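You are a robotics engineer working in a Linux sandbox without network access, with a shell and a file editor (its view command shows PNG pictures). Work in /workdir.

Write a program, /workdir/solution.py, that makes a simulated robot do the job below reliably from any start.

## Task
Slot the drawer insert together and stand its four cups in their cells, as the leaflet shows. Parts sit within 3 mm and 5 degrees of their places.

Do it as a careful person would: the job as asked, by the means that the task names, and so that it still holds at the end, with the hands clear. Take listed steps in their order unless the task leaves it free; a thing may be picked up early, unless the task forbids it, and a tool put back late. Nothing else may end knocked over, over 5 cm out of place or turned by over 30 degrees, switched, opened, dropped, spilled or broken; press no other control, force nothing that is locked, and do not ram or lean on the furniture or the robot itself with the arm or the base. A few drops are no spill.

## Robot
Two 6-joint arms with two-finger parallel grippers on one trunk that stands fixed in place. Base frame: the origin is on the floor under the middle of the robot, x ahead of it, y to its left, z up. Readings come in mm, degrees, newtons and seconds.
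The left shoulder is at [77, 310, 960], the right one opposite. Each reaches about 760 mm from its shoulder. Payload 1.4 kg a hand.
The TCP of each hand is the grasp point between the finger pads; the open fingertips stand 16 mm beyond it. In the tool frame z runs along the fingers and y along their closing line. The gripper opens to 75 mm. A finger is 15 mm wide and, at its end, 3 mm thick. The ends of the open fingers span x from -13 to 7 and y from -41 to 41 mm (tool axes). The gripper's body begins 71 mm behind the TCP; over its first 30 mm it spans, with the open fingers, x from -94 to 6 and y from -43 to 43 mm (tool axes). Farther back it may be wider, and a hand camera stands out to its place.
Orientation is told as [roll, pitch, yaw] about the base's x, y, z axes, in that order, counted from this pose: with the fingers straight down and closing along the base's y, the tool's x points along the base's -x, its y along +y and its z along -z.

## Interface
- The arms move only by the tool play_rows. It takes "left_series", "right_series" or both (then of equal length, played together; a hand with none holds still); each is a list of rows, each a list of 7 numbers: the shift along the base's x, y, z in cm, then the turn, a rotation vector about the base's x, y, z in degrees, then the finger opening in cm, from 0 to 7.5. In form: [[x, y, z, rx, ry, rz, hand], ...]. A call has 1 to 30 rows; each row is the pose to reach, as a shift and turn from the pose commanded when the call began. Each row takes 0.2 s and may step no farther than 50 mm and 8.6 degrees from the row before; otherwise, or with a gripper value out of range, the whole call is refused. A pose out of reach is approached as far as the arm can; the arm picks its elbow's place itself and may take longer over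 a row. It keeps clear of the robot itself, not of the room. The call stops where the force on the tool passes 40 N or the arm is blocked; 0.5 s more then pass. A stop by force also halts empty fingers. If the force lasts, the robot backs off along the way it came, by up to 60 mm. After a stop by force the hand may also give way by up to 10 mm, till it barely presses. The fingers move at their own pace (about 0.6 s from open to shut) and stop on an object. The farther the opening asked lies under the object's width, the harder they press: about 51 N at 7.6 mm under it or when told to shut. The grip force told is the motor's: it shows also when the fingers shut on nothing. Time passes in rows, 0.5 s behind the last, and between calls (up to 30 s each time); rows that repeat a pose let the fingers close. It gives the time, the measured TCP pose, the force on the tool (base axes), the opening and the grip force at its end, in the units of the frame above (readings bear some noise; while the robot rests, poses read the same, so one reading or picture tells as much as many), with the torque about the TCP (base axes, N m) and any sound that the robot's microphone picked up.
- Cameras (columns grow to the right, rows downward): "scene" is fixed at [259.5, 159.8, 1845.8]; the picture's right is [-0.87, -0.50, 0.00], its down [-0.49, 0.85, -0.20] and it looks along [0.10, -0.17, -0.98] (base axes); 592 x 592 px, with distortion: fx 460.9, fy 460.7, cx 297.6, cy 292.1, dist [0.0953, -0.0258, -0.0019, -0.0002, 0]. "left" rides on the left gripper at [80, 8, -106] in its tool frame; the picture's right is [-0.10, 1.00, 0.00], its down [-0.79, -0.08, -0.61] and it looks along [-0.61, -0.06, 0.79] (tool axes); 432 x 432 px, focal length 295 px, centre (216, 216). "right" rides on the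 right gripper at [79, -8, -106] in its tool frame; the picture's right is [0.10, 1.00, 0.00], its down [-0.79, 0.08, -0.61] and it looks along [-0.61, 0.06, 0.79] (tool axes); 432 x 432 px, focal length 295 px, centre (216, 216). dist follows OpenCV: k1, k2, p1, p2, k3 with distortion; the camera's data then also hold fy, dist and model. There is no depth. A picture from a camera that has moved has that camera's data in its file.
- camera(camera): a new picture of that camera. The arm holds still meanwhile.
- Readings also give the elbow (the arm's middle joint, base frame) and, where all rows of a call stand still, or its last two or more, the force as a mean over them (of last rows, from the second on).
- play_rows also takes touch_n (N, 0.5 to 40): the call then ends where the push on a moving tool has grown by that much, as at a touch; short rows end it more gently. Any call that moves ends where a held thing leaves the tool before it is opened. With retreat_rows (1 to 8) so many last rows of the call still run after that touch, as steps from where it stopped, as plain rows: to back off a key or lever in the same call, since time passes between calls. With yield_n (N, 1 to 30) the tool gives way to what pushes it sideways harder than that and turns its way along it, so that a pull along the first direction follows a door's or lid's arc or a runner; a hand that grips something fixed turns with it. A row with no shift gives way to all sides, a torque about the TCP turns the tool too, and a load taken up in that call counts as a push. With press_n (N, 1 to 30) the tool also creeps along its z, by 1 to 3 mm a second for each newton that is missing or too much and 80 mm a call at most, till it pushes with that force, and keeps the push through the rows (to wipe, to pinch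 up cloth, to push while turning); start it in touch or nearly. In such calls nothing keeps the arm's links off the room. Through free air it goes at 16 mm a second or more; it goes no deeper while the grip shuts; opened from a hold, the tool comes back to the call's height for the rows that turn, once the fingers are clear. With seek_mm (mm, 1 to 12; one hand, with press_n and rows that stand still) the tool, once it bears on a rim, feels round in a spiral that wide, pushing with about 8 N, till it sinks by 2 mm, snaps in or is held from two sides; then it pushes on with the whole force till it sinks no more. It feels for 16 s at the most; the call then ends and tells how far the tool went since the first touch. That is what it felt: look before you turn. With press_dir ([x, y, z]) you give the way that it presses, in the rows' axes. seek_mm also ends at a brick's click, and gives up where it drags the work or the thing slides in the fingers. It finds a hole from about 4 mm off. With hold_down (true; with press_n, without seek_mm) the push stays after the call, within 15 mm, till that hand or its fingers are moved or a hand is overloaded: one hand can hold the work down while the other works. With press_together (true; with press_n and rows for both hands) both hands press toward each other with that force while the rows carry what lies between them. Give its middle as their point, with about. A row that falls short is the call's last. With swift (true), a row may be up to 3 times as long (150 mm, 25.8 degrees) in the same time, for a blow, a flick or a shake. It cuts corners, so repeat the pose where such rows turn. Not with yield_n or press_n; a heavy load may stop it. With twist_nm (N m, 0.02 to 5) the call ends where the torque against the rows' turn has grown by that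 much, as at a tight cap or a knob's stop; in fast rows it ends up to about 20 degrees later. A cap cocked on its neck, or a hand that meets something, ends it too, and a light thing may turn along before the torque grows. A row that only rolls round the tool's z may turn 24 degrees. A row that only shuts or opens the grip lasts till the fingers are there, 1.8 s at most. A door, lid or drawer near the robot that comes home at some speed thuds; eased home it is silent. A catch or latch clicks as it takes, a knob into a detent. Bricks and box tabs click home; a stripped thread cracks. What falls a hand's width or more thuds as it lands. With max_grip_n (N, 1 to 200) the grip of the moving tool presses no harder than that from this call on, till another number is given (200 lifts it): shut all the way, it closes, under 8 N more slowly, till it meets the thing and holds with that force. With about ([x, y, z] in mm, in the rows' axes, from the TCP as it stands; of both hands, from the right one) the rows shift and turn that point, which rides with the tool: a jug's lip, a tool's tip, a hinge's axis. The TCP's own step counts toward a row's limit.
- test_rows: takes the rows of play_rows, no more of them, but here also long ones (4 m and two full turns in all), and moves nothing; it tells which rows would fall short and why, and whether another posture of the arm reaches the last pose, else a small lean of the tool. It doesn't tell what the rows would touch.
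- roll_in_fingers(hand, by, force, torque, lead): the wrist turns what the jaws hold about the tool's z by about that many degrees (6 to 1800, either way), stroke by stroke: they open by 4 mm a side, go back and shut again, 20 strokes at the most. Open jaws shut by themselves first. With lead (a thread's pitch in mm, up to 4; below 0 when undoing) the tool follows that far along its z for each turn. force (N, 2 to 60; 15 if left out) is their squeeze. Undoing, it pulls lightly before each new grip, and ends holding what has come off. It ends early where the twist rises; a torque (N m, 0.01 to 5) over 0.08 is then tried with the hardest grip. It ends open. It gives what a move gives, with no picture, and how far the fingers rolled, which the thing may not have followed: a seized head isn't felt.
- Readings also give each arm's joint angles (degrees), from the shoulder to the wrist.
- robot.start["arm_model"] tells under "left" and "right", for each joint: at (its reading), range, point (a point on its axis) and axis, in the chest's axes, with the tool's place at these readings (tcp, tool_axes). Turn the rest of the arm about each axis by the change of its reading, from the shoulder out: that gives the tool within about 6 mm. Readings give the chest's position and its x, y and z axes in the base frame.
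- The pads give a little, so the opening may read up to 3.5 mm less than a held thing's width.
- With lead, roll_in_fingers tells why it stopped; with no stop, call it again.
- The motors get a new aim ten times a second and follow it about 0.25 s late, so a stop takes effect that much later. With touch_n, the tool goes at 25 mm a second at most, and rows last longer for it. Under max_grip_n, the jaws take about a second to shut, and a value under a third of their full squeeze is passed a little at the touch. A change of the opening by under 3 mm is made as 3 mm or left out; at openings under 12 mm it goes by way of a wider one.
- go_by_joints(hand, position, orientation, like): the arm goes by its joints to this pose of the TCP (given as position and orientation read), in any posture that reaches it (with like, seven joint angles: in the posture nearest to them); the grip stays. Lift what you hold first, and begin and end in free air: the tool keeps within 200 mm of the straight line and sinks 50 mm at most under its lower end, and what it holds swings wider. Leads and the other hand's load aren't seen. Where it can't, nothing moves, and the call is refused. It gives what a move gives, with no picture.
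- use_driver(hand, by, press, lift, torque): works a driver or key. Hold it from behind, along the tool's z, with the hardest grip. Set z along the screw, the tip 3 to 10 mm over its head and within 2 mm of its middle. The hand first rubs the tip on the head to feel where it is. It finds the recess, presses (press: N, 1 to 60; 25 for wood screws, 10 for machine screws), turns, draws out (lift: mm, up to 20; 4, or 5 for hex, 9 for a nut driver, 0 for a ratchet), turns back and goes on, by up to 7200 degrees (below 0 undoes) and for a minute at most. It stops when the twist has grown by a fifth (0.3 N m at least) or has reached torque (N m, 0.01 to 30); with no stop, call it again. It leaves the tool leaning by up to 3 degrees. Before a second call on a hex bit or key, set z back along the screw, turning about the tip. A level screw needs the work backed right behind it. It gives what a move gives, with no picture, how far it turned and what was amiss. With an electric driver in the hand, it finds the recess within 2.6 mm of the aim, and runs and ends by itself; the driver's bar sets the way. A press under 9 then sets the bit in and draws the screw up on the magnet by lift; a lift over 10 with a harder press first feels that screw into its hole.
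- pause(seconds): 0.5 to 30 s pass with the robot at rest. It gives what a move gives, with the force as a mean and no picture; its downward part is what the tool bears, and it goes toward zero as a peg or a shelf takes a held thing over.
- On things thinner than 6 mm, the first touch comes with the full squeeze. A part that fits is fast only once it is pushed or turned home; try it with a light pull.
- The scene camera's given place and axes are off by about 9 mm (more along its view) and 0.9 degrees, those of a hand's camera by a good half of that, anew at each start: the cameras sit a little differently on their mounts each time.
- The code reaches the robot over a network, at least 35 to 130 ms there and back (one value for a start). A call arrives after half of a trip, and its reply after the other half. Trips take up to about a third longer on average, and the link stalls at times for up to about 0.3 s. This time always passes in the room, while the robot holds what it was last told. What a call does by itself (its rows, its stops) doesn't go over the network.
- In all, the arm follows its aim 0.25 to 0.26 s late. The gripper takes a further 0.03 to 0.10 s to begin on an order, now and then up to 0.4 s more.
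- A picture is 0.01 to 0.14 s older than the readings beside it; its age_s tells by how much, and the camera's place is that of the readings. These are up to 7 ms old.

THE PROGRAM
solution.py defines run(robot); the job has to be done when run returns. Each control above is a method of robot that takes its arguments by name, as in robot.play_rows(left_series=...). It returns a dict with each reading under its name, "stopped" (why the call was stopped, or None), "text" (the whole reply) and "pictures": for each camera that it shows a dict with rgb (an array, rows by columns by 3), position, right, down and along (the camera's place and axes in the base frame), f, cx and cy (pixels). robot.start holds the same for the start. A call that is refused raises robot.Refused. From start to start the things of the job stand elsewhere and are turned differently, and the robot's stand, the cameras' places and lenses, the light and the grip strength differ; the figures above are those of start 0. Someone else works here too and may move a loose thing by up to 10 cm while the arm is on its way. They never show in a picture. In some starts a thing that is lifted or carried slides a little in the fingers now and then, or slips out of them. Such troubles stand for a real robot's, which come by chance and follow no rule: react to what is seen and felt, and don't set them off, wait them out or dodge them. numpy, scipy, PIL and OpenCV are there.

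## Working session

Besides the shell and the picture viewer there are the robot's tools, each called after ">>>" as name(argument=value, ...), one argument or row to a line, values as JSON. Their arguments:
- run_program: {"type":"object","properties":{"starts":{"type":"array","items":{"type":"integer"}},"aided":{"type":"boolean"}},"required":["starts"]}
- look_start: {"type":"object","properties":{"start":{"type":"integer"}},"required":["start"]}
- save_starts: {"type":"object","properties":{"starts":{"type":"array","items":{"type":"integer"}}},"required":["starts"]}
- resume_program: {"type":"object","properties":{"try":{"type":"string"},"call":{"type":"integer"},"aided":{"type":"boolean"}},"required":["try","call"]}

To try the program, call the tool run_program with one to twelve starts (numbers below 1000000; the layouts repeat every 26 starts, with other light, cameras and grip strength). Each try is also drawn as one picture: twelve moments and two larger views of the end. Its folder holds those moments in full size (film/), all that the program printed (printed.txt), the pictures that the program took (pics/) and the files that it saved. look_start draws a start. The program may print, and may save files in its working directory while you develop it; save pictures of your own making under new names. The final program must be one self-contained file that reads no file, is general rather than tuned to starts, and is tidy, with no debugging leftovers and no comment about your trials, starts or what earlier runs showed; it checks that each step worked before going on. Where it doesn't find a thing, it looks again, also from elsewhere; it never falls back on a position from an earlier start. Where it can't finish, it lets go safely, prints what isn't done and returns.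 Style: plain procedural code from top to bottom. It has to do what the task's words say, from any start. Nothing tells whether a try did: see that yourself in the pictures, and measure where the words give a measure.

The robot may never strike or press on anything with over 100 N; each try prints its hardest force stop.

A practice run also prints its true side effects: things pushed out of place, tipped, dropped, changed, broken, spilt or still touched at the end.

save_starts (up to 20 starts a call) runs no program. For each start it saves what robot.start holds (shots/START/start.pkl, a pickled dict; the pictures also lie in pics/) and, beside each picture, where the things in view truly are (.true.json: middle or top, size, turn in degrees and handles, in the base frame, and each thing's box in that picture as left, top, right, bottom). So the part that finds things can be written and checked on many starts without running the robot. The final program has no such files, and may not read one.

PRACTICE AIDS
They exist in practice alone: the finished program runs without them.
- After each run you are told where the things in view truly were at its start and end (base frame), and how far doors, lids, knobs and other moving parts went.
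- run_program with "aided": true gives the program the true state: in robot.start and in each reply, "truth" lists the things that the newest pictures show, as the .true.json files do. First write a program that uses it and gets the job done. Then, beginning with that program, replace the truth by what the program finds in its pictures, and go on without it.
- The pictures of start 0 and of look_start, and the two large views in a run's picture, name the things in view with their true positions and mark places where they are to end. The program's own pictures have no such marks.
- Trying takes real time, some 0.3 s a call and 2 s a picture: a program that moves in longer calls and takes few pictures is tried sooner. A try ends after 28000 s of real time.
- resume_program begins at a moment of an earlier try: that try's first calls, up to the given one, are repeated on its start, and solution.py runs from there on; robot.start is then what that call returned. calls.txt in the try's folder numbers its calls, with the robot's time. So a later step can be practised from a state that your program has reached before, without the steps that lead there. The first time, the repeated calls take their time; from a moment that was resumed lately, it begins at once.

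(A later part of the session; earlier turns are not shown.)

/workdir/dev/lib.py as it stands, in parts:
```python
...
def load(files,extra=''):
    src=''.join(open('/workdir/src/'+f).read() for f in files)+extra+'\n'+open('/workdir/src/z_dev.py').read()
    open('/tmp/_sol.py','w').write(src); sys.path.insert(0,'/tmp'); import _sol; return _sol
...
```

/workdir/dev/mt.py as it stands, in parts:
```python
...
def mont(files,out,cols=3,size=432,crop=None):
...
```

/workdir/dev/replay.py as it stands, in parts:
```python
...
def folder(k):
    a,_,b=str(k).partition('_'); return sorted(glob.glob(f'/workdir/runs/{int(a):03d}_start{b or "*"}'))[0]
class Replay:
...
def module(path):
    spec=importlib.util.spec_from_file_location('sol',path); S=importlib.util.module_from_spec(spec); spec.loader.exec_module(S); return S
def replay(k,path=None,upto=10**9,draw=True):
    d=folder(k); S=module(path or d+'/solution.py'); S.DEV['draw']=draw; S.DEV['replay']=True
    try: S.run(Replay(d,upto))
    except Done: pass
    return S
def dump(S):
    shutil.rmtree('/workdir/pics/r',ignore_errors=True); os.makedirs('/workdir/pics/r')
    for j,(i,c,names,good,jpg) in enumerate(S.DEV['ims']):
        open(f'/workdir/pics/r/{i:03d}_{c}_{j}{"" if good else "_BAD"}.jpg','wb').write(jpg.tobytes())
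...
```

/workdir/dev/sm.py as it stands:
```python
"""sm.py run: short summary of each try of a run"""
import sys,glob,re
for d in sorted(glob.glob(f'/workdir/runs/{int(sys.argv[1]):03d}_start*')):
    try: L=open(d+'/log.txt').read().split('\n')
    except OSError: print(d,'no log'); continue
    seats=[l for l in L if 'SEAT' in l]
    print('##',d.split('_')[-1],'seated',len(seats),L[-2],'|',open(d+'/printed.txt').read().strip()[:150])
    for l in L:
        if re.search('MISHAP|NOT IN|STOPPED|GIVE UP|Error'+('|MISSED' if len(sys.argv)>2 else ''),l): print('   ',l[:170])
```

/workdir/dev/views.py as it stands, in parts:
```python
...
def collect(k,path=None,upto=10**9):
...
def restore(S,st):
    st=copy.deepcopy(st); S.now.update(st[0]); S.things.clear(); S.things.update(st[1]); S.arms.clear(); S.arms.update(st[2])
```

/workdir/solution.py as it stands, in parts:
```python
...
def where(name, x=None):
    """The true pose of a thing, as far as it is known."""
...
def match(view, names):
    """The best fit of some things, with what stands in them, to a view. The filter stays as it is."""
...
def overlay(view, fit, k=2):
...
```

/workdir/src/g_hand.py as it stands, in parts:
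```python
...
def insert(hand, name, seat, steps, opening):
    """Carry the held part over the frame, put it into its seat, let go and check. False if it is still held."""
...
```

>>> run_program(
  starts=[46,59,60,48,66,63,45,62],
)

```text
start 46: the program ran to its end; ended at 832 s after 549 calls; force stops 0; side effects: none; picture: runs/013_start46/film.png
truly, at the start (base frame, mm): insert frame middle [546.0, 110.0, 768.0], turned -86.0 degrees; short divider middle [525.0, 379.0, 765.0], turned 0.0 degrees; short divider middle [525.0, 311.0, 765.0], turned 0.0 degrees; long divider middle [525.0, 413.0, 765.0], turned 0.0 degrees; long divider middle [525.0, 345.0, 765.0], turned 0.0 degrees; long divider middle [525.0, 277.0, 765.0], turned 0.0 degrees; walnut rest bar middle [525.0, -60.0, 757.0], turned 0.0 degrees; teal insert cup middle [508.0, -128.0, 773.0], turned 22.0 degrees; white insert cup middle [672.0, -233.0, 773.0], turned -23.0 degrees; white insert cup middle [764.0, -72.0, 773.0], turned -24.0 degrees; teal insert cup middle [379.0, -264.0, 773.0], turned 45.0 degrees; brown mailer front wall middle [396.0, -500.0, 741.0], turned to 0.0 degrees (shut 90.0, open 0.0); brown mailer left front ear middle [397.0, -378.0, 741.0], turned to -0.0 degrees (shut 90.0, open 0.0); brown mailer right front ear middle [397.0, -623.0, 741.0], turned to -0.0 degrees (shut 90.0, open 0.0); brown mailer middle [490.0, -500.0, 741.0], turned -90.0 degrees; brown mailer left outer wall middle [490.0, -369.0, 741.0], turned to 0.0 degrees (shut 90.0, open 0.0)
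truly, at the end (base frame, mm): insert frame middle [523.0, 106.0, 768.0], turned -90.0 degrees; short divider middle [538.0, 105.0, 771.0], turned -90.0 degrees; short divider middle [601.0, 105.0, 771.0], turned -90.0 degrees; long divider middle [523.0, 166.0, 771.0], turned 0.0 degrees; long divider middle [523.0, 106.0, 771.0], turned -1.0 degrees; long divider middle [522.0, 45.0, 771.0], turned 0.0 degrees; walnut rest bar middle [453.0, 106.0, 789.0], turned 89.0 degrees; teal insert cup middle [570.0, 15.0, 779.0], turned -1.0 degrees; white insert cup middle [634.0, 76.0, 779.0], turned 0.0 degrees; white insert cup middle [764.0, -72.0, 773.0], turned -24.0 degrees; teal insert cup middle [635.0, 195.0, 779.0], turned 90.0 degrees; brown mailer front wall middle [396.0, -500.0, 741.0], turned to 0.0 degrees (shut 90.0, open 0.0); brown mailer left front ear middle [397.0, -378.0, 741.0], turned to -0.0 degrees (shut 90.0, open 0.0); brown mailer right front ear middle [397.0, -623.0, 741.0], turned to -0.0 degrees (shut 90.0, open 0.0); brown mailer middle [490.0, -500.0, 741.0], turned -90.0 degrees; brown mailer left outer wall middle [490.0, -369.0, 741.0], turned to 0.0 degrees (shut 90.0, open 0.0)
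truly, parts that move: brown mailer front wall turns from 90 (shut) to 0 (open) degrees: 0 at the start, 0 to 0 on the way, 0 at the end; brown mailer left front ear turns from 90 (shut) to 0 (open) degrees: -0 at the start, -0 to -0 on the way, -0 at the end; brown mailer right front ear turns from 90 (shut) to 0 (open) degrees: -0 at the start, -0 to -0 on the way, -0 at the end; brown mailer left outer wall turns from 90 (shut) to 0 (open) degrees: 0 at the start, 0 to 0 on the way, 0 at the end; brown mailer left inner wall turns from 90 (shut) to 0 (open) degrees: 0 at the start, 0 to 0 on the way, 0 at the end; brown mailer left wall top turns from 90 (shut) to 0 (open) degrees: 0 at the start, 0 to 0 on the way, 0 at the end; brown mailer left back ear turns from 90 (shut) to 0 (open) degrees: 0 at the start, 0 to 0 on the way, 0 at the end; brown mailer left lid wing turns from 90 (shut) to 0 (open) degrees: 0 at the start, 0 to 0 on the way, 0 at the end
Gave up: the white cup 1 is not where it was.
Not in place: white cup 1.

start 59: the program ran to its end; ended at 1008 s after 677 calls; force stops 0; side effects: none; picture: runs/013_start59/film.png
truly, at the start (base frame, mm): insert frame middle [537.0, 116.0, 768.0], turned -87.0 degrees; short divider middle [525.0, 379.0, 765.0], turned 0.0 degrees; short divider middle [525.0, 311.0, 765.0], turned 0.0 degrees; long divider middle [525.0, 413.0, 765.0], turned 0.0 degrees; long divider middle [525.0, 345.0, 765.0], turned 0.0 degrees; long divider middle [525.0, 277.0, 765.0], turned 0.0 degrees; walnut rest bar middle [525.0, -60.0, 757.0], turned 0.0 degrees; teal insert cup middle [607.0, -146.0, 773.0], turned 89.0 degrees; white insert cup middle [436.0, -113.0, 773.0], turned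 -169.0 degrees; white insert cup middle [774.0, -145.0, 773.0], turned -102.0 degrees; teal insert cup middle [370.0, -259.0, 773.0], turned 176.0 degrees; brown mailer left inner wall middle [490.0, -298.0, 741.0], turned to 0.0 degrees (shut 90.0, open 0.0); brown mailer left front ear middle [397.0, -378.0, 741.0], turned to -0.0 degrees (shut 90.0, open 0.0); brown mailer left wall top middle [490.0, -333.0, 741.0], turned to 0.0 degrees (shut 90.0, open 0.0); brown mailer left outer wall middle [490.0, -369.0, 741.0], turned to 0.0 degrees (shut 90.0, open 0.0); brown mailer left back ear middle [583.0, -378.0, 741.0], turned to 0.0 degrees (shut 90.0, open 0.0)
truly, at the end (base frame, mm): insert frame middle [513.0, 107.0, 768.0], turned -90.0 degrees; short divider middle [528.0, 107.0, 771.0], turned -90.0 degrees; short divider middle [591.0, 106.0, 771.0], turned -90.0 degrees; long divider middle [513.0, 167.0, 771.0], turned 0.0 degrees; long divider middle [513.0, 106.0, 771.0], turned 0.0 degrees; long divider middle [512.0, 46.0, 771.0], turned 0.0 degrees; walnut rest bar middle [443.0, 107.0, 789.0], turned 90.0 degrees; teal insert cup middle [562.0, 15.0, 779.0], turned 90.0 degrees; white insert cup middle [625.0, 77.0, 779.0], turned -90.0 degrees; white insert cup middle [561.0, 137.0, 779.0], turned 0.0 degrees; teal insert cup middle [625.0, 198.0, 779.0], turned -90.0 degrees; brown mailer front wall middle [396.0, -500.0, 741.0], turned to 0.0 degrees (shut 90.0, open 0.0); brown mailer left front ear middle [397.0, -378.0, 741.0], turned to -0.0 degrees (shut 90.0, open 0.0); brown mailer right front ear middle [397.0, -623.0, 741.0], turned to -0.0 degrees (shut 90.0, open 0.0); brown mailer middle [490.0, -500.0, 741.0], turned -90.0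 degrees; brown mailer left outer wall middle [490.0, -369.0, 741.0], turned to 0.0 degrees (shut 90.0, open 0.0)
truly, parts that move: brown mailer left inner wall turns from 90 (shut) to 0 (open) degrees: 0 at the start, 0 to 0 on the way, 0 at the end; brown mailer left front ear turns from 90 (shut) to 0 (open) degrees: -0 at the start, -0 to -0 on the way, -0 at the end; brown mailer left wall top turns from 90 (shut) to 0 (open) degrees: 0 at the start, 0 to 0 on the way, 0 at the end; brown mailer left outer wall turns from 90 (shut) to 0 (open) degrees: 0 at the start, 0 to 0 on the way, 0 at the end; brown mailer left back ear turns from 90 (shut) to 0 (open) degrees: 0 at the start, 0 to 0 on the way, 0 at the end; brown mailer front wall turns from 90 (shut) to 0 (open) degrees: 0 at the start, 0 to 0 on the way, 0 at the end; brown mailer right front ear turns from 90 (shut) to 0 (open) degrees: -0 at the start, -0 to -0 on the way, -0 at the end; brown mailer left lid wing turns from 90 (shut) to 0 (open) degrees: 0 at the start, 0 to 0 on the way, 0 at the end
All dividers, the bar and the cups are in their places.

start 60: the program ran to its end; ended at 1077 s after 690 calls; force stops 0; side effects: none; picture: runs/013_start60/film.png
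truly, at the start (base frame, mm): insert frame middle [510.0, 4.0, 768.0], turned -89.0 degrees; short divider middle [525.0, 279.0, 765.0], turned 0.0 degrees; short divider middle [525.0, 211.0, 765.0], turned 0.0 degrees; long divider middle [525.0, 313.0, 765.0], turned 0.0 degrees; long divider middle [525.0, 245.0, 765.0], turned 0.0 degrees; long divider middle [525.0, 177.0, 765.0], turned 0.0 degrees; walnut rest bar middle [525.0, -160.0, 757.0], turned 0.0 degrees; teal insert cup middle [782.0, -263.0, 773.0], turned 73.0 degrees; white insert cup middle [388.0, -226.0, 773.0], turned 58.0 degrees; white insert cup middle [614.0, -325.0, 773.0], turned 93.0 degrees; teal insert cup middle [507.0, -224.0, 773.0], turned -108.0 degrees; brown mailer left front ear middle [397.0, -478.0, 741.0], turned to -0.0 degrees (shut 90.0, open 0.0); brown mailer front wall middle [396.0, -600.0, 741.0], turned to 0.0 degrees (shut 90.0, open 0.0); brown mailer left outer wall middle [490.0, -469.0, 741.0], turned to 0.0 degrees (shut 90.0, open 0.0); brown mailer left wall top middle [490.0, -433.0, 741.0], turned to 0.0 degrees (shut 90.0, open 0.0); brown mailer left inner wall middle [490.0, -398.0, 741.0], turned to 0.0 degrees (shut 90.0, open 0.0)
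truly, at the end (base frame, mm): insert frame middle [488.0, 7.0, 768.0], turned -90.0 degrees; short divider middle [502.0, 7.0, 771.0], turned -90.0 degrees; short divider middle [565.0, 7.0, 771.0], turned -90.0 degrees; long divider middle [488.0, 67.0, 771.0], turned 0.0 degrees; long divider middle [487.0, 6.0, 771.0], turned 0.0 degrees; long divider middle [487.0, -54.0, 771.0], turned 0.0 degrees; walnut rest bar middle [417.0, 7.0, 789.0], turned 90.0 degrees; teal insert cup middle [537.0, -84.0, 779.0], turned 90.0 degrees; white insert cup middle [598.0, -23.0, 779.0], turned 91.0 degrees; white insert cup middle [536.0, 37.0, 779.0], turned 90.0 degrees; teal insert cup middle [599.0, 96.0, 779.0], turned 0.0 degrees; brown mailer left front ear middle [397.0, -478.0, 741.0], turned to -0.0 degrees (shut 90.0, open 0.0); brown mailer front wall middle [396.0, -600.0, 741.0], turned to 0.0 degrees (shut 90.0, open 0.0); brown mailer left wall top middle [490.0, -433.0, 741.0], turned to 0.0 degrees (shut 90.0, open 0.0); brown mailer left outer wall middle [490.0, -469.0, 741.0], turned to 0.0 degrees (shut 90.0, open 0.0); brown mailer left inner wall middle [490.0, -398.0, 741.0], turned to 0.0 degrees (shut 90.0, open 0.0)
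truly, parts that move: brown mailer left front ear turns from 90 (shut) to 0 (open) degrees: -0 at the start, -0 to -0 on the way, -0 at the end; brown mailer front wall turns from 90 (shut) to 0 (open) degrees: 0 at the start, 0 to 0 on the way, 0 at the end; brown mailer left outer wall turns from 90 (shut) to 0 (open) degrees: 0 at the start, 0 to 0 on the way, 0 at the end; brown mailer left wall top turns from 90 (shut) to 0 (open) degrees: 0 at the start, 0 to 0 on the way, 0 at the end; brown mailer left inner wall turns from 90 (shut) to 0 (open) degrees: 0 at the start, 0 to 0 on the way, 0 at the end; brown mailer left back ear turns from 90 (shut) to 0 (open) degrees: 0 at the start, 0 to 0 on the way, 0 at the end; brown mailer left lid wing turns from 90 (shut) to 0 (open) degrees: 0 at the start, 0 to 0 on the way, 0 at the end; brown mailer tuck flap turns from 90 (shut) to 0 (open) degrees: -0 at the start, -0 to -0 on the way, -0 at the end
All dividers, the bar and the cups are in their places.

start 48: the program ran to its end; ended at 803 s after 537 calls; force stops 0; side effects: none; picture: runs/013_start48/film.png
truly, at the start (base frame, mm): insert frame middle [507.0, -39.0, 768.0], turned -85.0 degrees; short divider middle [525.0, 229.0, 765.0], turned 0.0 degrees; short divider middle [525.0, 161.0, 765.0], turned 0.0 degrees; long divider middle [525.0, 263.0, 765.0], turned 0.0 degrees; long divider middle [525.0, 195.0, 765.0], turned 0.0 degrees; long divider middle [525.0, 127.0, 765.0], turned 0.0 degrees; walnut rest bar middle [525.0, -210.0, 757.0], turned 0.0 degrees; teal insert cup middle [371.0, -436.0, 773.0], turned -35.0 degrees; white insert cup middle [420.0, -332.0, 773.0], turned -72.0 degrees; white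 insert cup middle [533.0, -375.0, 773.0], turned -155.0 degrees; teal insert cup middle [780.0, -234.0, 773.0], turned -22.0 degrees; brown mailer left inner wall middle [490.0, -448.0, 741.0], turned to 0.0 degrees (shut 90.0, open 0.0); brown mailer left wall top middle [490.0, -483.0, 741.0], turned to 0.0 degrees (shut 90.0, open 0.0); brown mailer left front ear middle [397.0, -528.0, 741.0], turned to -0.0 degrees (shut 90.0, open 0.0); brown mailer left outer wall middle [490.0, -519.0, 741.0], turned to 0.0 degrees (shut 90.0, open 0.0); brown mailer left back ear middle [582.0, -528.0, 741.0], turned to 0.0 degrees (shut 90.0, open 0.0)
truly, at the end (base frame, mm): insert frame middle [484.0, -42.0, 768.0], turned -90.0 degrees; short divider middle [500.0, -42.0, 771.0], turned -90.0 degrees; short divider middle [562.0, -42.0, 771.0], turned -90.0 degrees; long divider middle [484.0, 19.0, 771.0], turned 0.0 degrees; long divider middle [484.0, -42.0, 771.0], turned 0.0 degrees; long divider middle [484.0, -102.0, 771.0], turned 0.0 degrees; walnut rest bar middle [415.0, -42.0, 789.0], turned 90.0 degrees; teal insert cup middle [597.0, 51.0, 779.0], turned 0.0 degrees; white insert cup middle [596.0, -71.0, 779.0], turned -90.0 degrees; white insert cup middle [533.0, -10.0, 779.0], turned 180.0 degrees; teal insert cup middle [534.0, -132.0, 779.0], turned 0.0 degrees; brown mailer left front ear middle [397.0, -528.0, 741.0], turned to -0.0 degrees (shut 90.0, open 0.0); brown mailer left inner wall middle [490.0, -448.0, 741.0], turned to 0.0 degrees (shut 90.0, open 0.0); brown mailer left wall top middle [490.0, -483.0, 741.0], turned to 0.0 degrees (shut 90.0, open 0.0); brown mailer left outer wall middle [490.0, -519.0, 741.0], turned to 0.0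 degrees (shut 90.0, open 0.0); brown mailer front wall middle [396.0, -650.0, 741.0], turned to 0.0 degrees (shut 90.0, open 0.0)
truly, parts that move: brown mailer left inner wall turns from 90 (shut) to 0 (open) degrees: 0 at the start, 0 to 0 on the way, 0 at the end; brown mailer left wall top turns from 90 (shut) to 0 (open) degrees: 0 at the start, 0 to 0 on the way, 0 at the end; brown mailer left front ear turns from 90 (shut) to 0 (open) degrees: -0 at the start, -0 to -0 on the way, -0 at the end; brown mailer left outer wall turns from 90 (shut) to 0 (open) degrees: 0 at the start, 0 to 0 on the way, 0 at the end; brown mailer left back ear turns from 90 (shut) to 0 (open) degrees: 0 at the start, 0 to 0 on the way, 0 at the end; brown mailer front wall turns from 90 (shut) to 0 (open) degrees: 0 at the start, 0 to 0 on the way, 0 at the end; brown mailer left lid wing turns from 90 (shut) to 0 (open) degrees: 0 at the start, 0 to 0 on the way, 0 at the end
All dividers, the bar and the cups are in their places.

start 66: the program ran to its end; ended at 917 s after 627 calls; force stops 0; side effects: none; picture: runs/013_start66/film.png
truly, at the start (base frame, mm): insert frame middle [542.0, 14.0, 768.0], turned -88.0 degrees; short divider middle [525.0, 279.0, 765.0], turned 0.0 degrees; short divider middle [525.0, 211.0, 765.0], turned 0.0 degrees; long divider middle [525.0, 313.0, 765.0], turned 0.0 degrees; long divider middle [525.0, 245.0, 765.0], turned 0.0 degrees; long divider middle [525.0, 177.0, 765.0], turned 0.0 degrees; walnut rest bar middle [525.0, -160.0, 757.0], turned 0.0 degrees; teal insert cup middle [622.0, -235.0, 773.0], turned 170.0 degrees; white insert cup middle [367.0, -270.0, 773.0], turned 43.0 degrees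; white insert cup middle [766.0, -219.0, 773.0], turned 159.0 degrees; teal insert cup middle [532.0, -265.0, 773.0], turned -32.0 degrees; brown mailer left inner wall middle [490.0, -398.0, 741.0], turned to 0.0 degrees (shut 90.0, open 0.0); brown mailer left wall top middle [490.0, -433.0, 741.0], turned to 0.0 degrees (shut 90.0, open 0.0); brown mailer left front ear middle [397.0, -478.0, 741.0], turned to -0.0 degrees (shut 90.0, open 0.0); brown mailer left outer wall middle [490.0, -469.0, 741.0], turned to 0.0 degrees (shut 90.0, open 0.0); brown mailer left back ear middle [583.0, -478.0, 741.0], turned to 0.0 degrees (shut 90.0, open 0.0)
truly, at the end (base frame, mm): insert frame middle [519.0, 9.0, 768.0], turned -90.0 degrees; short divider middle [534.0, 9.0, 771.0], turned -90.0 degrees; short divider middle [597.0, 9.0, 771.0], turned -90.0 degrees; long divider middle [518.0, 69.0, 771.0], turned 0.0 degrees; long divider middle [519.0, 9.0, 771.0], turned 0.0 degrees; long divider middle [519.0, -52.0, 771.0], turned 0.0 degrees; walnut rest bar middle [448.0, 9.0, 789.0], turned 90.0 degrees; teal insert cup middle [563.0, -82.0, 779.0], turned 180.0 degrees; white insert cup middle [631.0, -21.0, 779.0], turned -1.0 degrees; white insert cup middle [565.0, 40.0, 779.0], turned -179.0 degrees; teal insert cup middle [630.0, 100.0, 779.0], turned 90.0 degrees; brown mailer left front ear middle [397.0, -478.0, 741.0], turned to -0.0 degrees (shut 90.0, open 0.0); brown mailer front wall middle [396.0, -600.0, 741.0], turned to 0.0 degrees (shut 90.0, open 0.0); brown mailer left outer wall middle [490.0, -469.0, 741.0], turned to 0.0 degrees (shut 90.0, open 0.0); brown mailer left wall top middle [490.0, -433.0, 741.0], turned to 0.0 degrees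 (shut 90.0, open 0.0); brown mailer left inner wall middle [490.0, -398.0, 741.0], turned to 0.0 degrees (shut 90.0, open 0.0)
truly, parts that move: brown mailer left inner wall turns from 90 (shut) to 0 (open) degrees: 0 at the start, 0 to 0 on the way, 0 at the end; brown mailer left wall top turns from 90 (shut) to 0 (open) degrees: 0 at the start, 0 to 0 on the way, 0 at the end; brown mailer left front ear turns from 90 (shut) to 0 (open) degrees: -0 at the start, -0 to -0 on the way, -0 at the end; brown mailer left outer wall turns from 90 (shut) to 0 (open) degrees: 0 at the start, 0 to 0 on the way, 0 at the end; brown mailer left back ear turns from 90 (shut) to 0 (open) degrees: 0 at the start, 0 to 0 on the way, 0 at the end; brown mailer front wall turns from 90 (shut) to 0 (open) degrees: 0 at the start, 0 to 0 on the way, 0 at the end; brown mailer left lid wing turns from 90 (shut) to 0 (open) degrees: 0 at the start, 0 to 0 on the way, 0 at the end
All dividers, the bar and the cups are in their places.

start 63: the program ran to its end; ended at 1639 s after 803 calls; force stops 0; side effects: none; picture: runs/013_start63/film.png
truly, at the start (base frame, mm): insert frame middle [539.0, -50.0, 768.0], turned 87.0 degrees; short divider middle [525.0, 229.0, 765.0], turned 0.0 degrees; short divider middle [525.0, 161.0, 765.0], turned 0.0 degrees; long divider middle [525.0, 263.0, 765.0], turned 0.0 degrees; long divider middle [525.0, 195.0, 765.0], turned 0.0 degrees; long divider middle [525.0, 127.0, 765.0], turned 0.0 degrees; walnut rest bar middle [525.0, -210.0, 757.0], turned 0.0 degrees; teal insert cup middle [385.0, -343.0, 773.0], turned -105.0 degrees; white insert cup middle [362.0, -242.0, 773.0], turned -4.0 degrees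; white insert cup middle [766.0, -288.0, 773.0], turned 163.0 degrees; teal insert cup middle [582.0, -298.0, 773.0], turned -94.0 degrees; brown mailer left inner wall middle [490.0, -448.0, 741.0], turned to 0.0 degrees (shut 90.0, open 0.0); brown mailer left wall top middle [490.0, -483.0, 741.0], turned to 0.0 degrees (shut 90.0, open 0.0); brown mailer left outer wall middle [490.0, -519.0, 741.0], turned to 0.0 degrees (shut 90.0, open 0.0)
truly, at the end (base frame, mm): insert frame middle [520.0, -40.0, 768.0], turned 90.0 degrees; short divider middle [505.0, -40.0, 771.0], turned -90.0 degrees; short divider middle [442.0, -40.0, 771.0], turned -90.0 degrees; long divider middle [520.0, -100.0, 771.0], turned -180.0 degrees; long divider middle [520.0, -39.0, 771.0], turned -179.0 degrees; long divider middle [519.0, 21.0, 771.0], turned -180.0 degrees; walnut rest bar middle [456.0, -346.0, 743.0], turned 60.0 degrees; teal insert cup middle [385.0, -343.0, 773.0], turned -105.0 degrees; white insert cup middle [362.0, -242.0, 773.0], turned -4.0 degrees; white insert cup middle [766.0, -288.0, 773.0], turned 163.0 degrees; teal insert cup middle [582.0, -298.0, 773.0], turned -94.0 degrees; brown mailer left front ear middle [397.0, -528.0, 742.0], turned to 0.0 degrees (shut 90.0, open 0.0); brown mailer left inner wall middle [490.0, -448.0, 742.0], turned to -0.0 degrees (shut 90.0, open 0.0); brown mailer left wall top middle [490.0, -483.0, 742.0], turned to -0.0 degrees (shut 90.0, open 0.0); brown mailer left outer wall middle [490.0, -519.0, 742.0], turned to 0.0 degrees (shut 90.0, open 0.0); brown mailer front wall middle [396.0, -650.0, 742.0], turned to 0.0 degrees (shut 90.0, open 0.0)
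truly, parts that move: brown mailer left inner wall turns from 90 (shut) to 0 (open) degrees: 0 at the start, 0 to 0 on the way, -0 at the end; brown mailer left wall top turns from 90 (shut) to 0 (open) degrees: 0 at the start, 0 to 0 on the way, -0 at the end; brown mailer left outer wall turns from 90 (shut) to 0 (open) degrees: 0 at the start, 0 to 0 on the way, 0 at the end; brown mailer left front ear turns from 90 (shut) to 0 (open) degrees: -0 at the start, -0 to -0 on the way, 0 at the end; brown mailer left back ear turns from 90 (shut) to 0 (open) degrees: 0 at the start, 0 to 0 on the way, -0 at the end; brown mailer front wall turns from 90 (shut) to 0 (open) degrees: 0 at the start, 0 to 0 on the way, 0 at the end; brown mailer left lid wing turns from 90 (shut) to 0 (open) degrees: 0 at the start, 0 to 0 on the way, 0 at the end
Gave up: the bar does not go into its place.
Not in place: bar, teal cup 1, teal cup 2, white cup 1, white cup 2.

start 45: the program ran to its end; ended at 1079 s after 681 calls; force stops 0; side effects: none; picture: runs/013_start45/film.png
truly, at the start (base frame, mm): insert frame middle [554.0, 60.0, 768.0], turned -90.0 degrees; short divider middle [525.0, 329.0, 765.0], turned 0.0 degrees; short divider middle [525.0, 261.0, 765.0], turned 0.0 degrees; long divider middle [525.0, 363.0, 765.0], turned 0.0 degrees; long divider middle [525.0, 295.0, 765.0], turned 0.0 degrees; long divider middle [525.0, 227.0, 765.0], turned 0.0 degrees; walnut rest bar middle [525.0, -110.0, 757.0], turned 0.0 degrees; teal insert cup middle [608.0, -193.0, 773.0], turned -122.0 degrees; white insert cup middle [428.0, -237.0, 773.0], turned 33.0 degrees; white insert cup middle [595.0, -279.0, 773.0], turned -5.0 degrees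; teal insert cup middle [727.0, -153.0, 773.0], turned -39.0 degrees; brown mailer left front ear middle [397.0, -428.0, 741.0], turned to -0.0 degrees (shut 90.0, open 0.0); brown mailer front wall middle [396.0, -550.0, 741.0], turned to 0.0 degrees (shut 90.0, open 0.0); brown mailer left outer wall middle [490.0, -419.0, 741.0], turned to 0.0 degrees (shut 90.0, open 0.0); brown mailer left wall top middle [490.0, -383.0, 741.0], turned to 0.0 degrees (shut 90.0, open 0.0); brown mailer left inner wall middle [490.0, -348.0, 741.0], turned to 0.0 degrees (shut 90.0, open 0.0)
truly, at the end (base frame, mm): insert frame middle [532.0, 56.0, 768.0], turned -91.0 degrees; short divider middle [547.0, 55.0, 771.0], turned -91.0 degrees; short divider middle [610.0, 55.0, 771.0], turned -91.0 degrees; long divider middle [532.0, 116.0, 771.0], turned -1.0 degrees; long divider middle [531.0, 56.0, 771.0], turned -1.0 degrees; long divider middle [531.0, -5.0, 771.0], turned -1.0 degrees; walnut rest bar middle [461.0, 57.0, 789.0], turned 89.0 degrees; teal insert cup middle [645.0, 145.0, 779.0], turned -1.0 degrees; white insert cup middle [642.0, 25.0, 779.0], turned -1.0 degrees; white insert cup middle [580.0, 87.0, 779.0], turned 0.0 degrees; teal insert cup middle [580.0, -36.0, 779.0], turned -91.0 degrees; brown mailer left front ear middle [397.0, -428.0, 741.0], turned to -0.0 degrees (shut 90.0, open 0.0); brown mailer front wall middle [396.0, -550.0, 741.0], turned to 0.0 degrees (shut 90.0, open 0.0); brown mailer left outer wall middle [490.0, -419.0, 741.0], turned to 0.0 degrees (shut 90.0, open 0.0); brown mailer left wall top middle [490.0, -383.0, 741.0], turned to 0.0 degrees (shut 90.0, open 0.0); brown mailer middle [490.0, -550.0, 741.0], turned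 -90.0 degrees
truly, parts that move: brown mailer left front ear turns from 90 (shut) to 0 (open) degrees: -0 at the start, -0 to -0 on the way, -0 at the end; brown mailer front wall turns from 90 (shut) to 0 (open) degrees: 0 at the start, 0 to 0 on the way, 0 at the end; brown mailer left outer wall turns from 90 (shut) to 0 (open) degrees: 0 at the start, 0 to 0 on the way, 0 at the end; brown mailer left wall top turns from 90 (shut) to 0 (open) degrees: 0 at the start, 0 to 0 on the way, 0 at the end; brown mailer left inner wall turns from 90 (shut) to 0 (open) degrees: 0 at the start, 0 to 0 on the way, 0 at the end; brown mailer left back ear turns from 90 (shut) to 0 (open) degrees: 0 at the start, 0 to 0 on the way, 0 at the end; brown mailer left lid wing turns from 90 (shut) to 0 (open) degrees: 0 at the start, 0 to 0 on the way, 0 at the end
All dividers, the bar and the cups are in their places.

start 62: the program ran to its end; ended at 866 s after 573 calls; force stops 0; side effects: none; picture: runs/013_start62/film.png
truly, at the start (base frame, mm): insert frame middle [526.0, 17.0, 768.0], turned -94.0 degrees; short divider middle [525.0, 279.0, 765.0], turned 0.0 degrees; short divider middle [525.0, 211.0, 765.0], turned 0.0 degrees; long divider middle [525.0, 313.0, 765.0], turned 0.0 degrees; long divider middle [525.0, 245.0, 765.0], turned 0.0 degrees; long divider middle [525.0, 177.0, 765.0], turned 0.0 degrees; walnut rest bar middle [525.0, -160.0, 757.0], turned 0.0 degrees; teal insert cup middle [453.0, -218.0, 773.0], turned -94.0 degrees; white insert cup middle [408.0, -305.0, 773.0], turned -80.0 degrees; white insert cup middle [579.0, -231.0, 773.0], turned -148.0 degrees; teal insert cup middle [753.0, -285.0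, 773.0], turned -2.0 degrees; brown mailer left front ear middle [397.0, -478.0, 741.0], turned to -0.0 degrees (shut 90.0, open 0.0); brown mailer front wall middle [396.0, -600.0, 741.0], turned to 0.0 degrees (shut 90.0, open 0.0); brown mailer left outer wall middle [490.0, -469.0, 741.0], turned to 0.0 degrees (shut 90.0, open 0.0); brown mailer left wall top middle [490.0, -433.0, 741.0], turned to 0.0 degrees (shut 90.0, open 0.0); brown mailer left inner wall middle [490.0, -398.0, 741.0], turned to 0.0 degrees (shut 90.0, open 0.0)
truly, at the end (base frame, mm): insert frame middle [502.0, 7.0, 768.0], turned -91.0 degrees; short divider middle [517.0, 7.0, 771.0], turned -91.0 degrees; short divider middle [580.0, 6.0, 771.0], turned -91.0 degrees; long divider middle [503.0, 68.0, 771.0], turned -1.0 degrees; long divider middle [502.0, 7.0, 771.0], turned -1.0 degrees; long divider middle [501.0, -53.0, 771.0], turned -1.0 degrees; walnut rest bar middle [432.0, 8.0, 789.0], turned 89.0 degrees; teal insert cup middle [615.0, 96.0, 779.0], turned -1.0 degrees; white insert cup middle [613.0, -24.0, 779.0], turned -92.0 degrees; white insert cup middle [550.0, 36.0, 779.0], turned 180.0 degrees; teal insert cup middle [549.0, -84.0, 779.0], turned -2.0 degrees; brown mailer left front ear middle [397.0, -478.0, 741.0], turned to -0.0 degrees (shut 90.0, open 0.0); brown mailer front wall middle [396.0, -600.0, 741.0], turned to 0.0 degrees (shut 90.0, open 0.0); brown mailer left wall top middle [490.0, -433.0, 741.0], turned to 0.0 degrees (shut 90.0, open 0.0); brown mailer left outer wall middle [490.0, -469.0, 741.0], turned to 0.0 degrees (shut 90.0, open 0.0); brown mailer left inner wall middle [490.0, -398.0, 741.0], turned to 0.0 degrees (shut 90.0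, open 0.0)
truly, parts that move: brown mailer left front ear turns from 90 (shut) to 0 (open) degrees: -0 at the start, -0 to -0 on the way, -0 at the end; brown mailer front wall turns from 90 (shut) to 0 (open) degrees: 0 at the start, 0 to 0 on the way, 0 at the end; brown mailer left outer wall turns from 90 (shut) to 0 (open) degrees: 0 at the start, 0 to 0 on the way, 0 at the end; brown mailer left wall top turns from 90 (shut) to 0 (open) degrees: 0 at the start, 0 to 0 on the way, 0 at the end; brown mailer left inner wall turns from 90 (shut) to 0 (open) degrees: 0 at the start, 0 to 0 on the way, 0 at the end; brown mailer left back ear turns from 90 (shut) to 0 (open) degrees: 0 at the start, 0 to 0 on the way, 0 at the end; brown mailer left lid wing turns from 90 (shut) to 0 (open) degrees: 0 at the start, 0 to 0 on the way, 0 at the end
All dividers, the bar and the cups are in their places.
```

```bash
cd /workdir; python3 dev/sm.py 13 | cut -c1-130 | awk 'NR<60'; grep -h "SEAT.*cup" runs/013*/log.txt | cut -c10-90
```

```text
## start45 seated 10 cpu 160 | All dividers, the bar and the cups are in their places.
    [468 713s]    NOT IN
    [491 740s]    NOT IN
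    [513 767s]    NOT IN
    [542 835s] MISHAP the left hand missed the teal cup 1
## start46 seated 9 cpu 141 | Gave up: the white cup 1 is not where it was.
Not in place: white cup 1.
    [463 666s]    NOT IN
    [499 716s] MISHAP the white cup 1 is not where it was
    [507 735s] MISHAP the white cup 1 is not where it was
    [513 751s] MISHAP the white cup 1 is not where it was
    [521 769s] MISHAP the white cup 1 is not where it was
    [529 787s] MISHAP the white cup 1 is not where it was
## start48 seated 10 cpu 116 | All dividers, the bar and the cups are in their places.
## start59 seated 10 cpu 143 | All dividers, the bar and the cups are in their places.
    [495 708s] MISHAP the white cup 2 is not where it was
    [551 806s]    NOT IN
    [579 840s]    NOT IN
    [601 866s]    NOT IN
## start60 seated 10 cpu 148 | All dividers, the bar and the cups are in their places.
    [432 656s]    NOT IN
    [461 692s]    NOT IN
    [485 721s]    NOT IN
## start62 seated 10 cpu 125 | All dividers, the bar and the cups are in their places.
## start63 seated 5 cpu 758 | Gave up: the bar does not go into its place.
Not in place: bar, teal cup 1, teal cup 2, white cup 1, white cup 2.
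    [366 579s]    NOT IN
    [398 655s]    NOT IN
    [427 733s]    NOT IN
    [428 742s] MISHAP the bar does not go into its place
    [453 798s]    NOT IN
    [481 867s]    NOT IN
    [512 948s]    NOT IN
    [513 958s] MISHAP the bar does not go into its place
    [541 1019s]    NOT IN
    [579 1110s]    NOT IN
    [607 1178s]    NOT IN
    [608 1187s] MISHAP the bar does not go into its place
    [644 1269s]    NOT IN
    [673 1335s]    NOT IN
    [697 1385s]    NOT IN
    [698 1391s] MISHAP the bar does not go into its place
    [724 1450s]    NOT IN
    [748 1510s]    NOT IN
    [772 1567s]    NOT IN
    [773 1575s] MISHAP the bar does not go into its place
    [778 1588s] STOPPED None ["right hand out of reach, approached as far as the arm can: row 1 (row 1: the arm can't take that po
## start66 seated 10 cpu 120 | All dividers, the bar and the cups are in their places.
    [160 222s]    NOT IN
    [356 482s] MISHAP the white cup 1 is not where it was
]    SEAT white cup 1 [ 0.98  0.22  0.01 -0.19  0.21  0.  ] True
]    SEAT white cup 2 [ 1.23  0.26  0.33 -0.33  0.25 -0.01] True
]    SEAT teal cup 1 [0.22 0.01 0.95 0.21 0.04 0.01] True
s]    SEAT teal cup 2 [ 0.01 -0.14  0.97 -0.    0.03 -0.08] True
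]    SEAT teal cup 2 [-0.58  0.29  0.51 -0.17 -0.05  0.  ] True
]    SEAT teal cup 1 [-0.57 -0.25 -0.08  0.24 -0.12 -0.01] True
]    SEAT white cup 2 [ 1.46  0.26  0.3  -0.22  0.29 -0.08] True
]    SEAT teal cup 1 [ 0.85  0.26 -0.21  0.08  0.17  0.01] True
]    SEAT white cup 1 [ 2.    0.5   0.14 -0.06  0.37 -0.03] True
]    SEAT white cup 2 [ 1.52  0.41  0.37 -0.19  0.27 -0.02] True
]    SEAT teal cup 2 [0.73 0.09 0.12 0.28 0.2  0.04] True
]    SEAT white cup 1 [ 1.59 -0.13  1.37  0.04  0.43 -0.04] True
]    SEAT teal cup 2 [ 0.28  0.07  0.43 -0.84  0.01  0.02] True
]    SEAT teal cup 1 [ 0.26 -0.08  0.54  0.2   0.05 -0.04] True
]    SEAT white cup 2 [ 1.01 -0.12  1.03  0.25  0.19  0.02] True
]    SEAT white cup 1 [ 0.8   0.1   0.41 -0.04  0.27  0.06] True
]    SEAT teal cup 1 [-0.06  0.03  0.13 -0.29 -0.04  0.07] True
]    SEAT white cup 2 [ 1.48  0.33  0.79 -0.2   0.29 -0.04] True
s]    SEAT teal cup 2 [ 0.25 -0.01  0.5   0.1   0.08 -0.07] True
]    SEAT white cup 2 [ 1.4   0.36  0.59 -0.24  0.15 -0.13] True
]    SEAT teal cup 1 [ 0.47 -0.17  0.18 -0.4  -0.01  0.08] True
]    SEAT white cup 1 [ 0.66  0.02  0.84 -0.05  0.17 -0.04] True
]    SEAT teal cup 2 [ 0.11 -0.02 -0.39  0.74 -0.01 -0.05] True
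]    SEAT white cup 1 [ 1.68  0.21  1.27 -0.05  0.41 -0.06] True
]    SEAT teal cup 1 [ 1.08 -0.1   1.05  0.07  0.31  0.01] True
]    SEAT teal cup 2 [-0.47 -0.24  0.69  0.14 -0.26 -0.04] True
]    SEAT white cup 2 [-0.25 -0.16  0.65 -0.17 -0.02  0.05] True
```

```bash
cd /workdir; grep -n -m1 -A40 "white cup 1 \[7" runs/013_start46/log.txt | cut -c1-140; grep -n -m1 -A75 "fit_board bar" runs/013_start63/log.txt | cut -c1-140
```

```text
530:[495 707s] ===== white cup 1 [775.86 -73.2 ] [46.5  30.25]
531-[495 707s]    view right 17.58 65 290
532-[497 711s]   fit right u1.6 whitecup1:38/46
533-[497 711s]    drag 9.2 -30 5 67 [-95.34 -30.18]
534-[499 716s] MISHAP the white cup 1 is not where it was
535-[499 716s] ===== stand_cup
536-[499 716s]    view right 0 34 420
537-[501 721s]   fit right u1.1 frame:185/293
538-[501 721s]    rim white 0.16 535 137
539-[501 721s]   fit right u0.9 whitecup1:11/24
540-[501 721s]    rim white 0.15 419 7
541-[501 721s]   fit right u2.4 whitecup1:12/30
542-[501 721s]    rim white 0.12 420 74
543-[501 721s]   fit right u0.9 whitecup1:7/27
544-[501 721s]    rim white 0.11 476 133
545-[501 721s]   fit right u0.7 whitecup1:8/25
546-[501 721s]    rim white 0.11 467 75
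547-[501 721s]   fit right u1.4 whitecup1:8/23
548-[501 721s]    view right 0 50 400
549-[503 726s]   fit right u0.3 frame:27/34
550-[503 726s]    rim white 0.19 543 5
551-[503 726s]   fit right u0.4 whitecup1:4/18
552-[503 726s]    rim white 0.13 768 -75
553-[503 726s]   fit right u1.1 whitecup1:37/46
554-[503 726s] ===== white cup 1 [771.76 -74.95] [46.5  30.25]
555-[503 726s]    view right 17.55 65 290
556-[505 730s]   fit right u0.8 whitecup1:38/46
557-[505 730s]    drag 9.2 -30 5 67 [-95.35 -30.13]
558-[507 735s] MISHAP the white cup 1 is not where it was
559-[507 735s] ===== stand_cup
560-[507 735s]    view right 0 34 420
561-[509 740s]   fit right u1.0 frame:185/293
562-[509 740s]    rim white 0.16 535 137
563-[509 740s]   fit right u1.0 whitecup1:11/24
564-[509 740s]    rim white 0.14 767 -74
565-[509 740s]   fit right u0.9 whitecup1:34/46
566-[509 740s] ===== white cup 1 [771.67 -75.4 ] [46.5  30.25]
567-[509 740s]    view right 17.52 65 290
568-[511 745s]   fit right u0.8 whitecup1:38/46
569-[511 745s]    drag 9.2 -30 5 67 [-95.36 -30.11]
570-[513 751s]   fit right u0.1 whitecup1:2/2
275:[326 486s] ===== fit_board bar
276-[328 489s]   fit right u1.1 holder:13/18 bar:25/33
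277-[330 492s]   fit right u1.1 holder:13/18 bar:52/64
278-[338 505s]    grip bar [ 0.94 -0.15  0.05  0.03  0.04  0.12] gap 5.00 53.50
279-[340 512s]    view left -35 60 338.50
280-[342 515s]   fit left u4.4 frame:248/335 bar:47/69
281-[343 515s]   fit right u2.3 frame:245/323 bar:8/21
282-[343 515s]   fit right u2.3 frame:245/323 bar:9/22
283-[343 515s]   fit right u2.6 frame:246/323 bar:10/23
284-[343 515s]   fit right u2.0 frame:244/317 bar:1/8
285-[343 515s]   fit right u3.2 frame:243/321 bar:21/32
286-[343 515s]   fit right u3.2 frame:246/323 bar:8/18
287-[343 515s]   MISSED ['bar'] -> []
288-[347 526s]   fit left u2.7 frame:236/339 bar:11/65
289-[347 526s]   fit left u2.3 frame:255/360 bar:10/58
290-[347 526s]   fit left u0.7 frame:239/342 bar:6/51
291-[347 526s]   fit left u2.3 frame:257/356 bar:39/66
292-[347 526s]   fit left u0.7 frame:249/354 bar:3/40
293-[347 526s]   fit left u1.0 frame:257/356 bar:38/66
294-[347 526s]   MISSED ['bar'] -> []
295-[348 526s]   fit right u1.2 frame:196/237 bar:10/22
296-[348 526s]   fit right u1.4 frame:196/237 bar:11/20
297-[348 526s]   fit right u2.3 frame:196/237 bar:14/29
298-[348 526s]   fit right u1.2 frame:196/237 bar:9/16
299-[348 526s]   fit right u1.3 frame:192/231 bar:21/30
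300-[348 526s]   fit right u1.1 frame:198/242 bar:7/16
301-[348 526s]   MISSED ['bar'] -> []
302-[348 526s]    in hand [-19.24   1.05 -25.13  -0.39  34.4    0.06]
303-[348 526s]    hover [ 1.69 -1.59 -1.84  0.31  0.77  0.24] True
304-[352 539s]   fit left u1.6 frame:227/326 bar:10/62
305-[352 539s]   fit left u1.1 frame:224/323 bar:18/70
306-[352 539s]   fit left u1.6 frame:246/353 bar:4/46
307-[352 539s]   fit left u2.3 frame:257/354 bar:39/66
308-[352 539s]   fit left u0.7 frame:247/353 bar:3/39
309-[352 539s]   fit left u1.0 frame:256/354 bar:40/66
310-[352 539s]   MISSED ['bar'] -> []
311-[353 539s]   fit right u1.8 frame:205/252 bar:7/21
312-[353 539s]   fit right u2.0 frame:204/252 bar:11/23
313-[353 539s]   fit right u2.7 frame:205/253 bar:14/29
314-[353 539s]   fit right u2.0 frame:205/252 bar:9/18
315-[353 539s]   fit right u1.9 frame:200/246 bar:23/34
316-[353 539s]   fit right u1.9 frame:206/253 bar:6/15
317-[353 539s]   MISSED ['bar'] -> []
318-[353 539s]    in hand [-17.93   1.12 -24.38  -0.42  32.13   0.1 ]
319-[353 539s]    hover [ 0.25  3.36 -1.58  0.72 -2.09  0.24] True
320-[356 549s]   fit left u2.5 frame:226/322 bar:17/72
321-[356 549s]   fit left u1.4 frame:227/323 bar:17/71
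322-[356 549s]   fit left u2.0 frame:246/349 bar:3/44
323-[356 549s]   fit left u2.2 frame:259/358 bar:40/66
324-[356 549s]   fit left u1.4 frame:251/357 bar:3/43
325-[356 549s]   fit left u1.2 frame:259/358 bar:40/66
326-[356 549s]   MISSED ['bar'] -> []
327-[357 549s]   fit right u1.4 frame:206/250 bar:10/21
328-[357 549s]   fit right u1.5 frame:206/250 bar:12/21
329-[357 549s]   fit right u2.4 frame:206/250 bar:15/29
330-[357 549s]   fit right u1.3 frame:206/250 bar:10/17
331-[357 549s]   fit right u1.2 frame:203/246 bar:25/36
332-[357 549s]   fit right u1.2 frame:207/252 bar:7/17
333-[357 549s]   MISSED ['bar'] -> []
334-[357 549s]    in hand [-18.45   1.14 -26.57  -0.36  33.36   0.1 ]
335-[357 549s]    hover [ 0.7   0.34 -1.63  0.15  1.41 -0.15] True
336-[359 559s]   fit left u1.7 frame:223/328 bar:16/71
337-[359 559s]   fit left u0.7 frame:226/332 bar:12/65
338-[359 559s]   fit left u2.1 frame:243/350 bar:3/38
339-[359 559s]   fit left u2.2 frame:249/342 bar:39/67
340-[359 559s]   fit left u1.7 frame:246/354 bar:3/27
341-[359 559s]   fit left u0.8 frame:250/343 bar:39/67
342-[359 559s]   MISSED ['bar'] -> []
343-[360 559s]   fit right u1.2 frame:197/249 bar:8/21
344-[360 559s]   fit right u1.4 frame:197/249 bar:10/20
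345-[360 559s]   fit right u1.2 frame:197/249 bar:13/26
346-[360 559s]   fit right u1.4 frame:198/250 bar:9/16
347-[360 559s]   fit right u1.3 frame:195/246 bar:24/33
348-[360 559s]   fit right u1.2 frame:198/251 bar:7/15
349-[360 559s]   MISSED ['bar'] -> []
350-[360 559s]    in hand [-16.83   1.14 -26.52  -0.38  33.45   0.11]
```

```bash
cd /workdir; sed -n '340,520p' runs/013_start63/log.txt | grep -v " fit \|MISSED" | cut -c1-140 | head -40; cat > dev/pk.py <<'E'
"""pk.py run_start cols size calls...: montage of the raw pictures taken at these call numbers"""
import sys; sys.path.insert(0,'/workdir/dev')
import replay,mt
R=replay.Replay(replay.folder(sys.argv[1]))
mt.mont([R.files[int(c)] for c in sys.argv[4:]],'/workdir/pics/m.png',int(sys.argv[2]),int(sys.argv[3]))
E
python3 dev/pk.py 13_63 3 432 330 342 343 347 348 365
```

```text
[360 559s]    in hand [-16.83   1.14 -26.52  -0.38  33.45   0.11]
[360 559s]    step [ 3.18  1.33  1.63 -0.17  0.44  0.26] high 2.5 F [0.1 0.1 3.2]
[363 569s]    in hand [-16.37   1.15 -25.15  -0.43  32.88   0.13]
[363 569s]    step [-1.54  1.08  1.8  -0.12 -0.56  0.09] high 3.0 F [-0.5 -0.3  2.5]
[366 579s]    in hand [-17.05   1.18 -25.29  -0.37  33.02   0.06]
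[366 579s]    step [-1.86 -0.35  9.77  0.47 -0.49 -0.38] high 10.8 F [-1.1 -1.5  4.8]
[366 579s]    NOT IN
[368 590s]    view left -40 50 298.50
[376 603s]    in hand [-19.86   1.16 -23.88  -0.81  32.38   0.45]
[376 603s]    hover [-12.67   1.21 -19.02   0.05  24.77   0.22] True
[381 613s]    in hand [-14.44   1.17 -28.3   -0.91  32.65   0.37]
[381 613s]    hover [ 6.85 -0.52 -1.94  0.17  0.24 -0.09] True
[385 623s]    in hand [-15.82   1.18 -31.61  -0.98  34.18   0.36]
[385 623s]    hover [ 1.11  0.72 -4.02  0.09  1.59 -0.03] True
[390 634s]    in hand [-18.03   1.16 -25.    -1.1   33.82   0.38]
[390 634s]    hover [-5.24  0.97  2.66 -0.04 -0.46 -0.12] True
[395 645s]    in hand [-19.53   1.16 -27.14  -1.27  29.33   0.35]
[395 645s]    hover [-0.25 -1.17 -2.11 -0.26 -4.42 -0.24] True
[398 655s]    in hand [-17.05   1.13 -27.25  -1.38  32.89   0.46]
[398 655s]    step [ 1.62  0.01  1.71 -0.25  3.31  0.25] high 8.5 F [-6.8 -1.5  0.2]
[398 655s]    NOT IN
[400 666s]    view left -20 50 338.50
[408 681s]    in hand [-13.2    1.18 -28.65  -1.54  30.32   0.51]
[408 681s]    hover [ 6.98 -0.63  0.01 -0.16 -2.85 -0.12] True
```

View /workdir/pics/m.png

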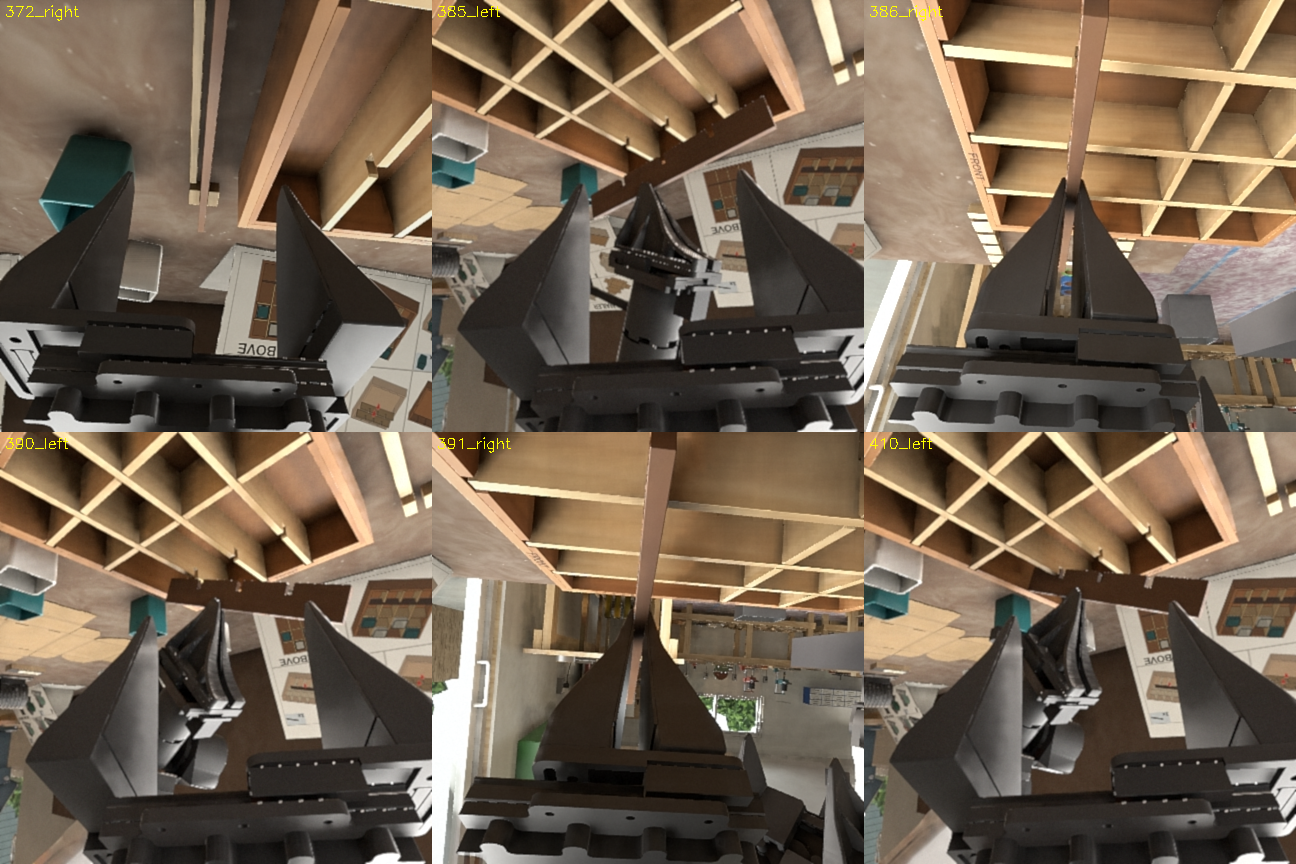

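```bash
cd /workdir/dev; cat > /tmp/d.py <<'E'
import sys; sys.path.insert(0,'/workdir/dev')
import replay,views,pickle,numpy as np,copy,cv2
k=sys.argv[1]; upto=int(sys.argv[2]); keep=int(sys.argv[3])
S,V,R=views.collect(k,upto=upto)
pickle.dump([v for v in V if v['call']>=keep],open(f'/tmp/V_{k}.pkl','wb'))
E
(python3 /tmp/d.py 13_63 344 326 &  python3 /tmp/d.py 13_45 560 400; wait); ls -la /tmp/V_*
cat > /tmp/f.py <<'E'
import sys; sys.path.insert(0,'/workdir/dev')
import replay,views,pickle,numpy as np,copy,cv2
S=replay.module('/workdir/solution.py'); V=pickle.load(open('/tmp/V_13_63.pkl','rb'))
v=[v for v in V if v['call']==343][0]; views.restore(S,v['state'])
fit=S.match(v['view'],['frame','bar']); im=S.overlay(v['view'],fit,5)
print(np.linalg.inv(S.where('right'))@S.where('bar'))
cv2.imwrite('/workdir/pics/m.png',im[0:1300,750:1500])
E
python3 /tmp/f.py
```

```text
diverged at 455 camera play_rows
-rw-r--r-- 1 agent agent 73337852 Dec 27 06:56 /tmp/V_13_45.pkl
-rw-r--r-- 1 agent agent 24440778 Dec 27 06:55 /tmp/V_13_63.pkl
[[ -0.89   0.01  -0.46 -13.19]
 [  0.01   1.     0.     0.02]
 [  0.46   0.    -0.89  47.94]
 [  0.     0.     0.     1.  ]]
```

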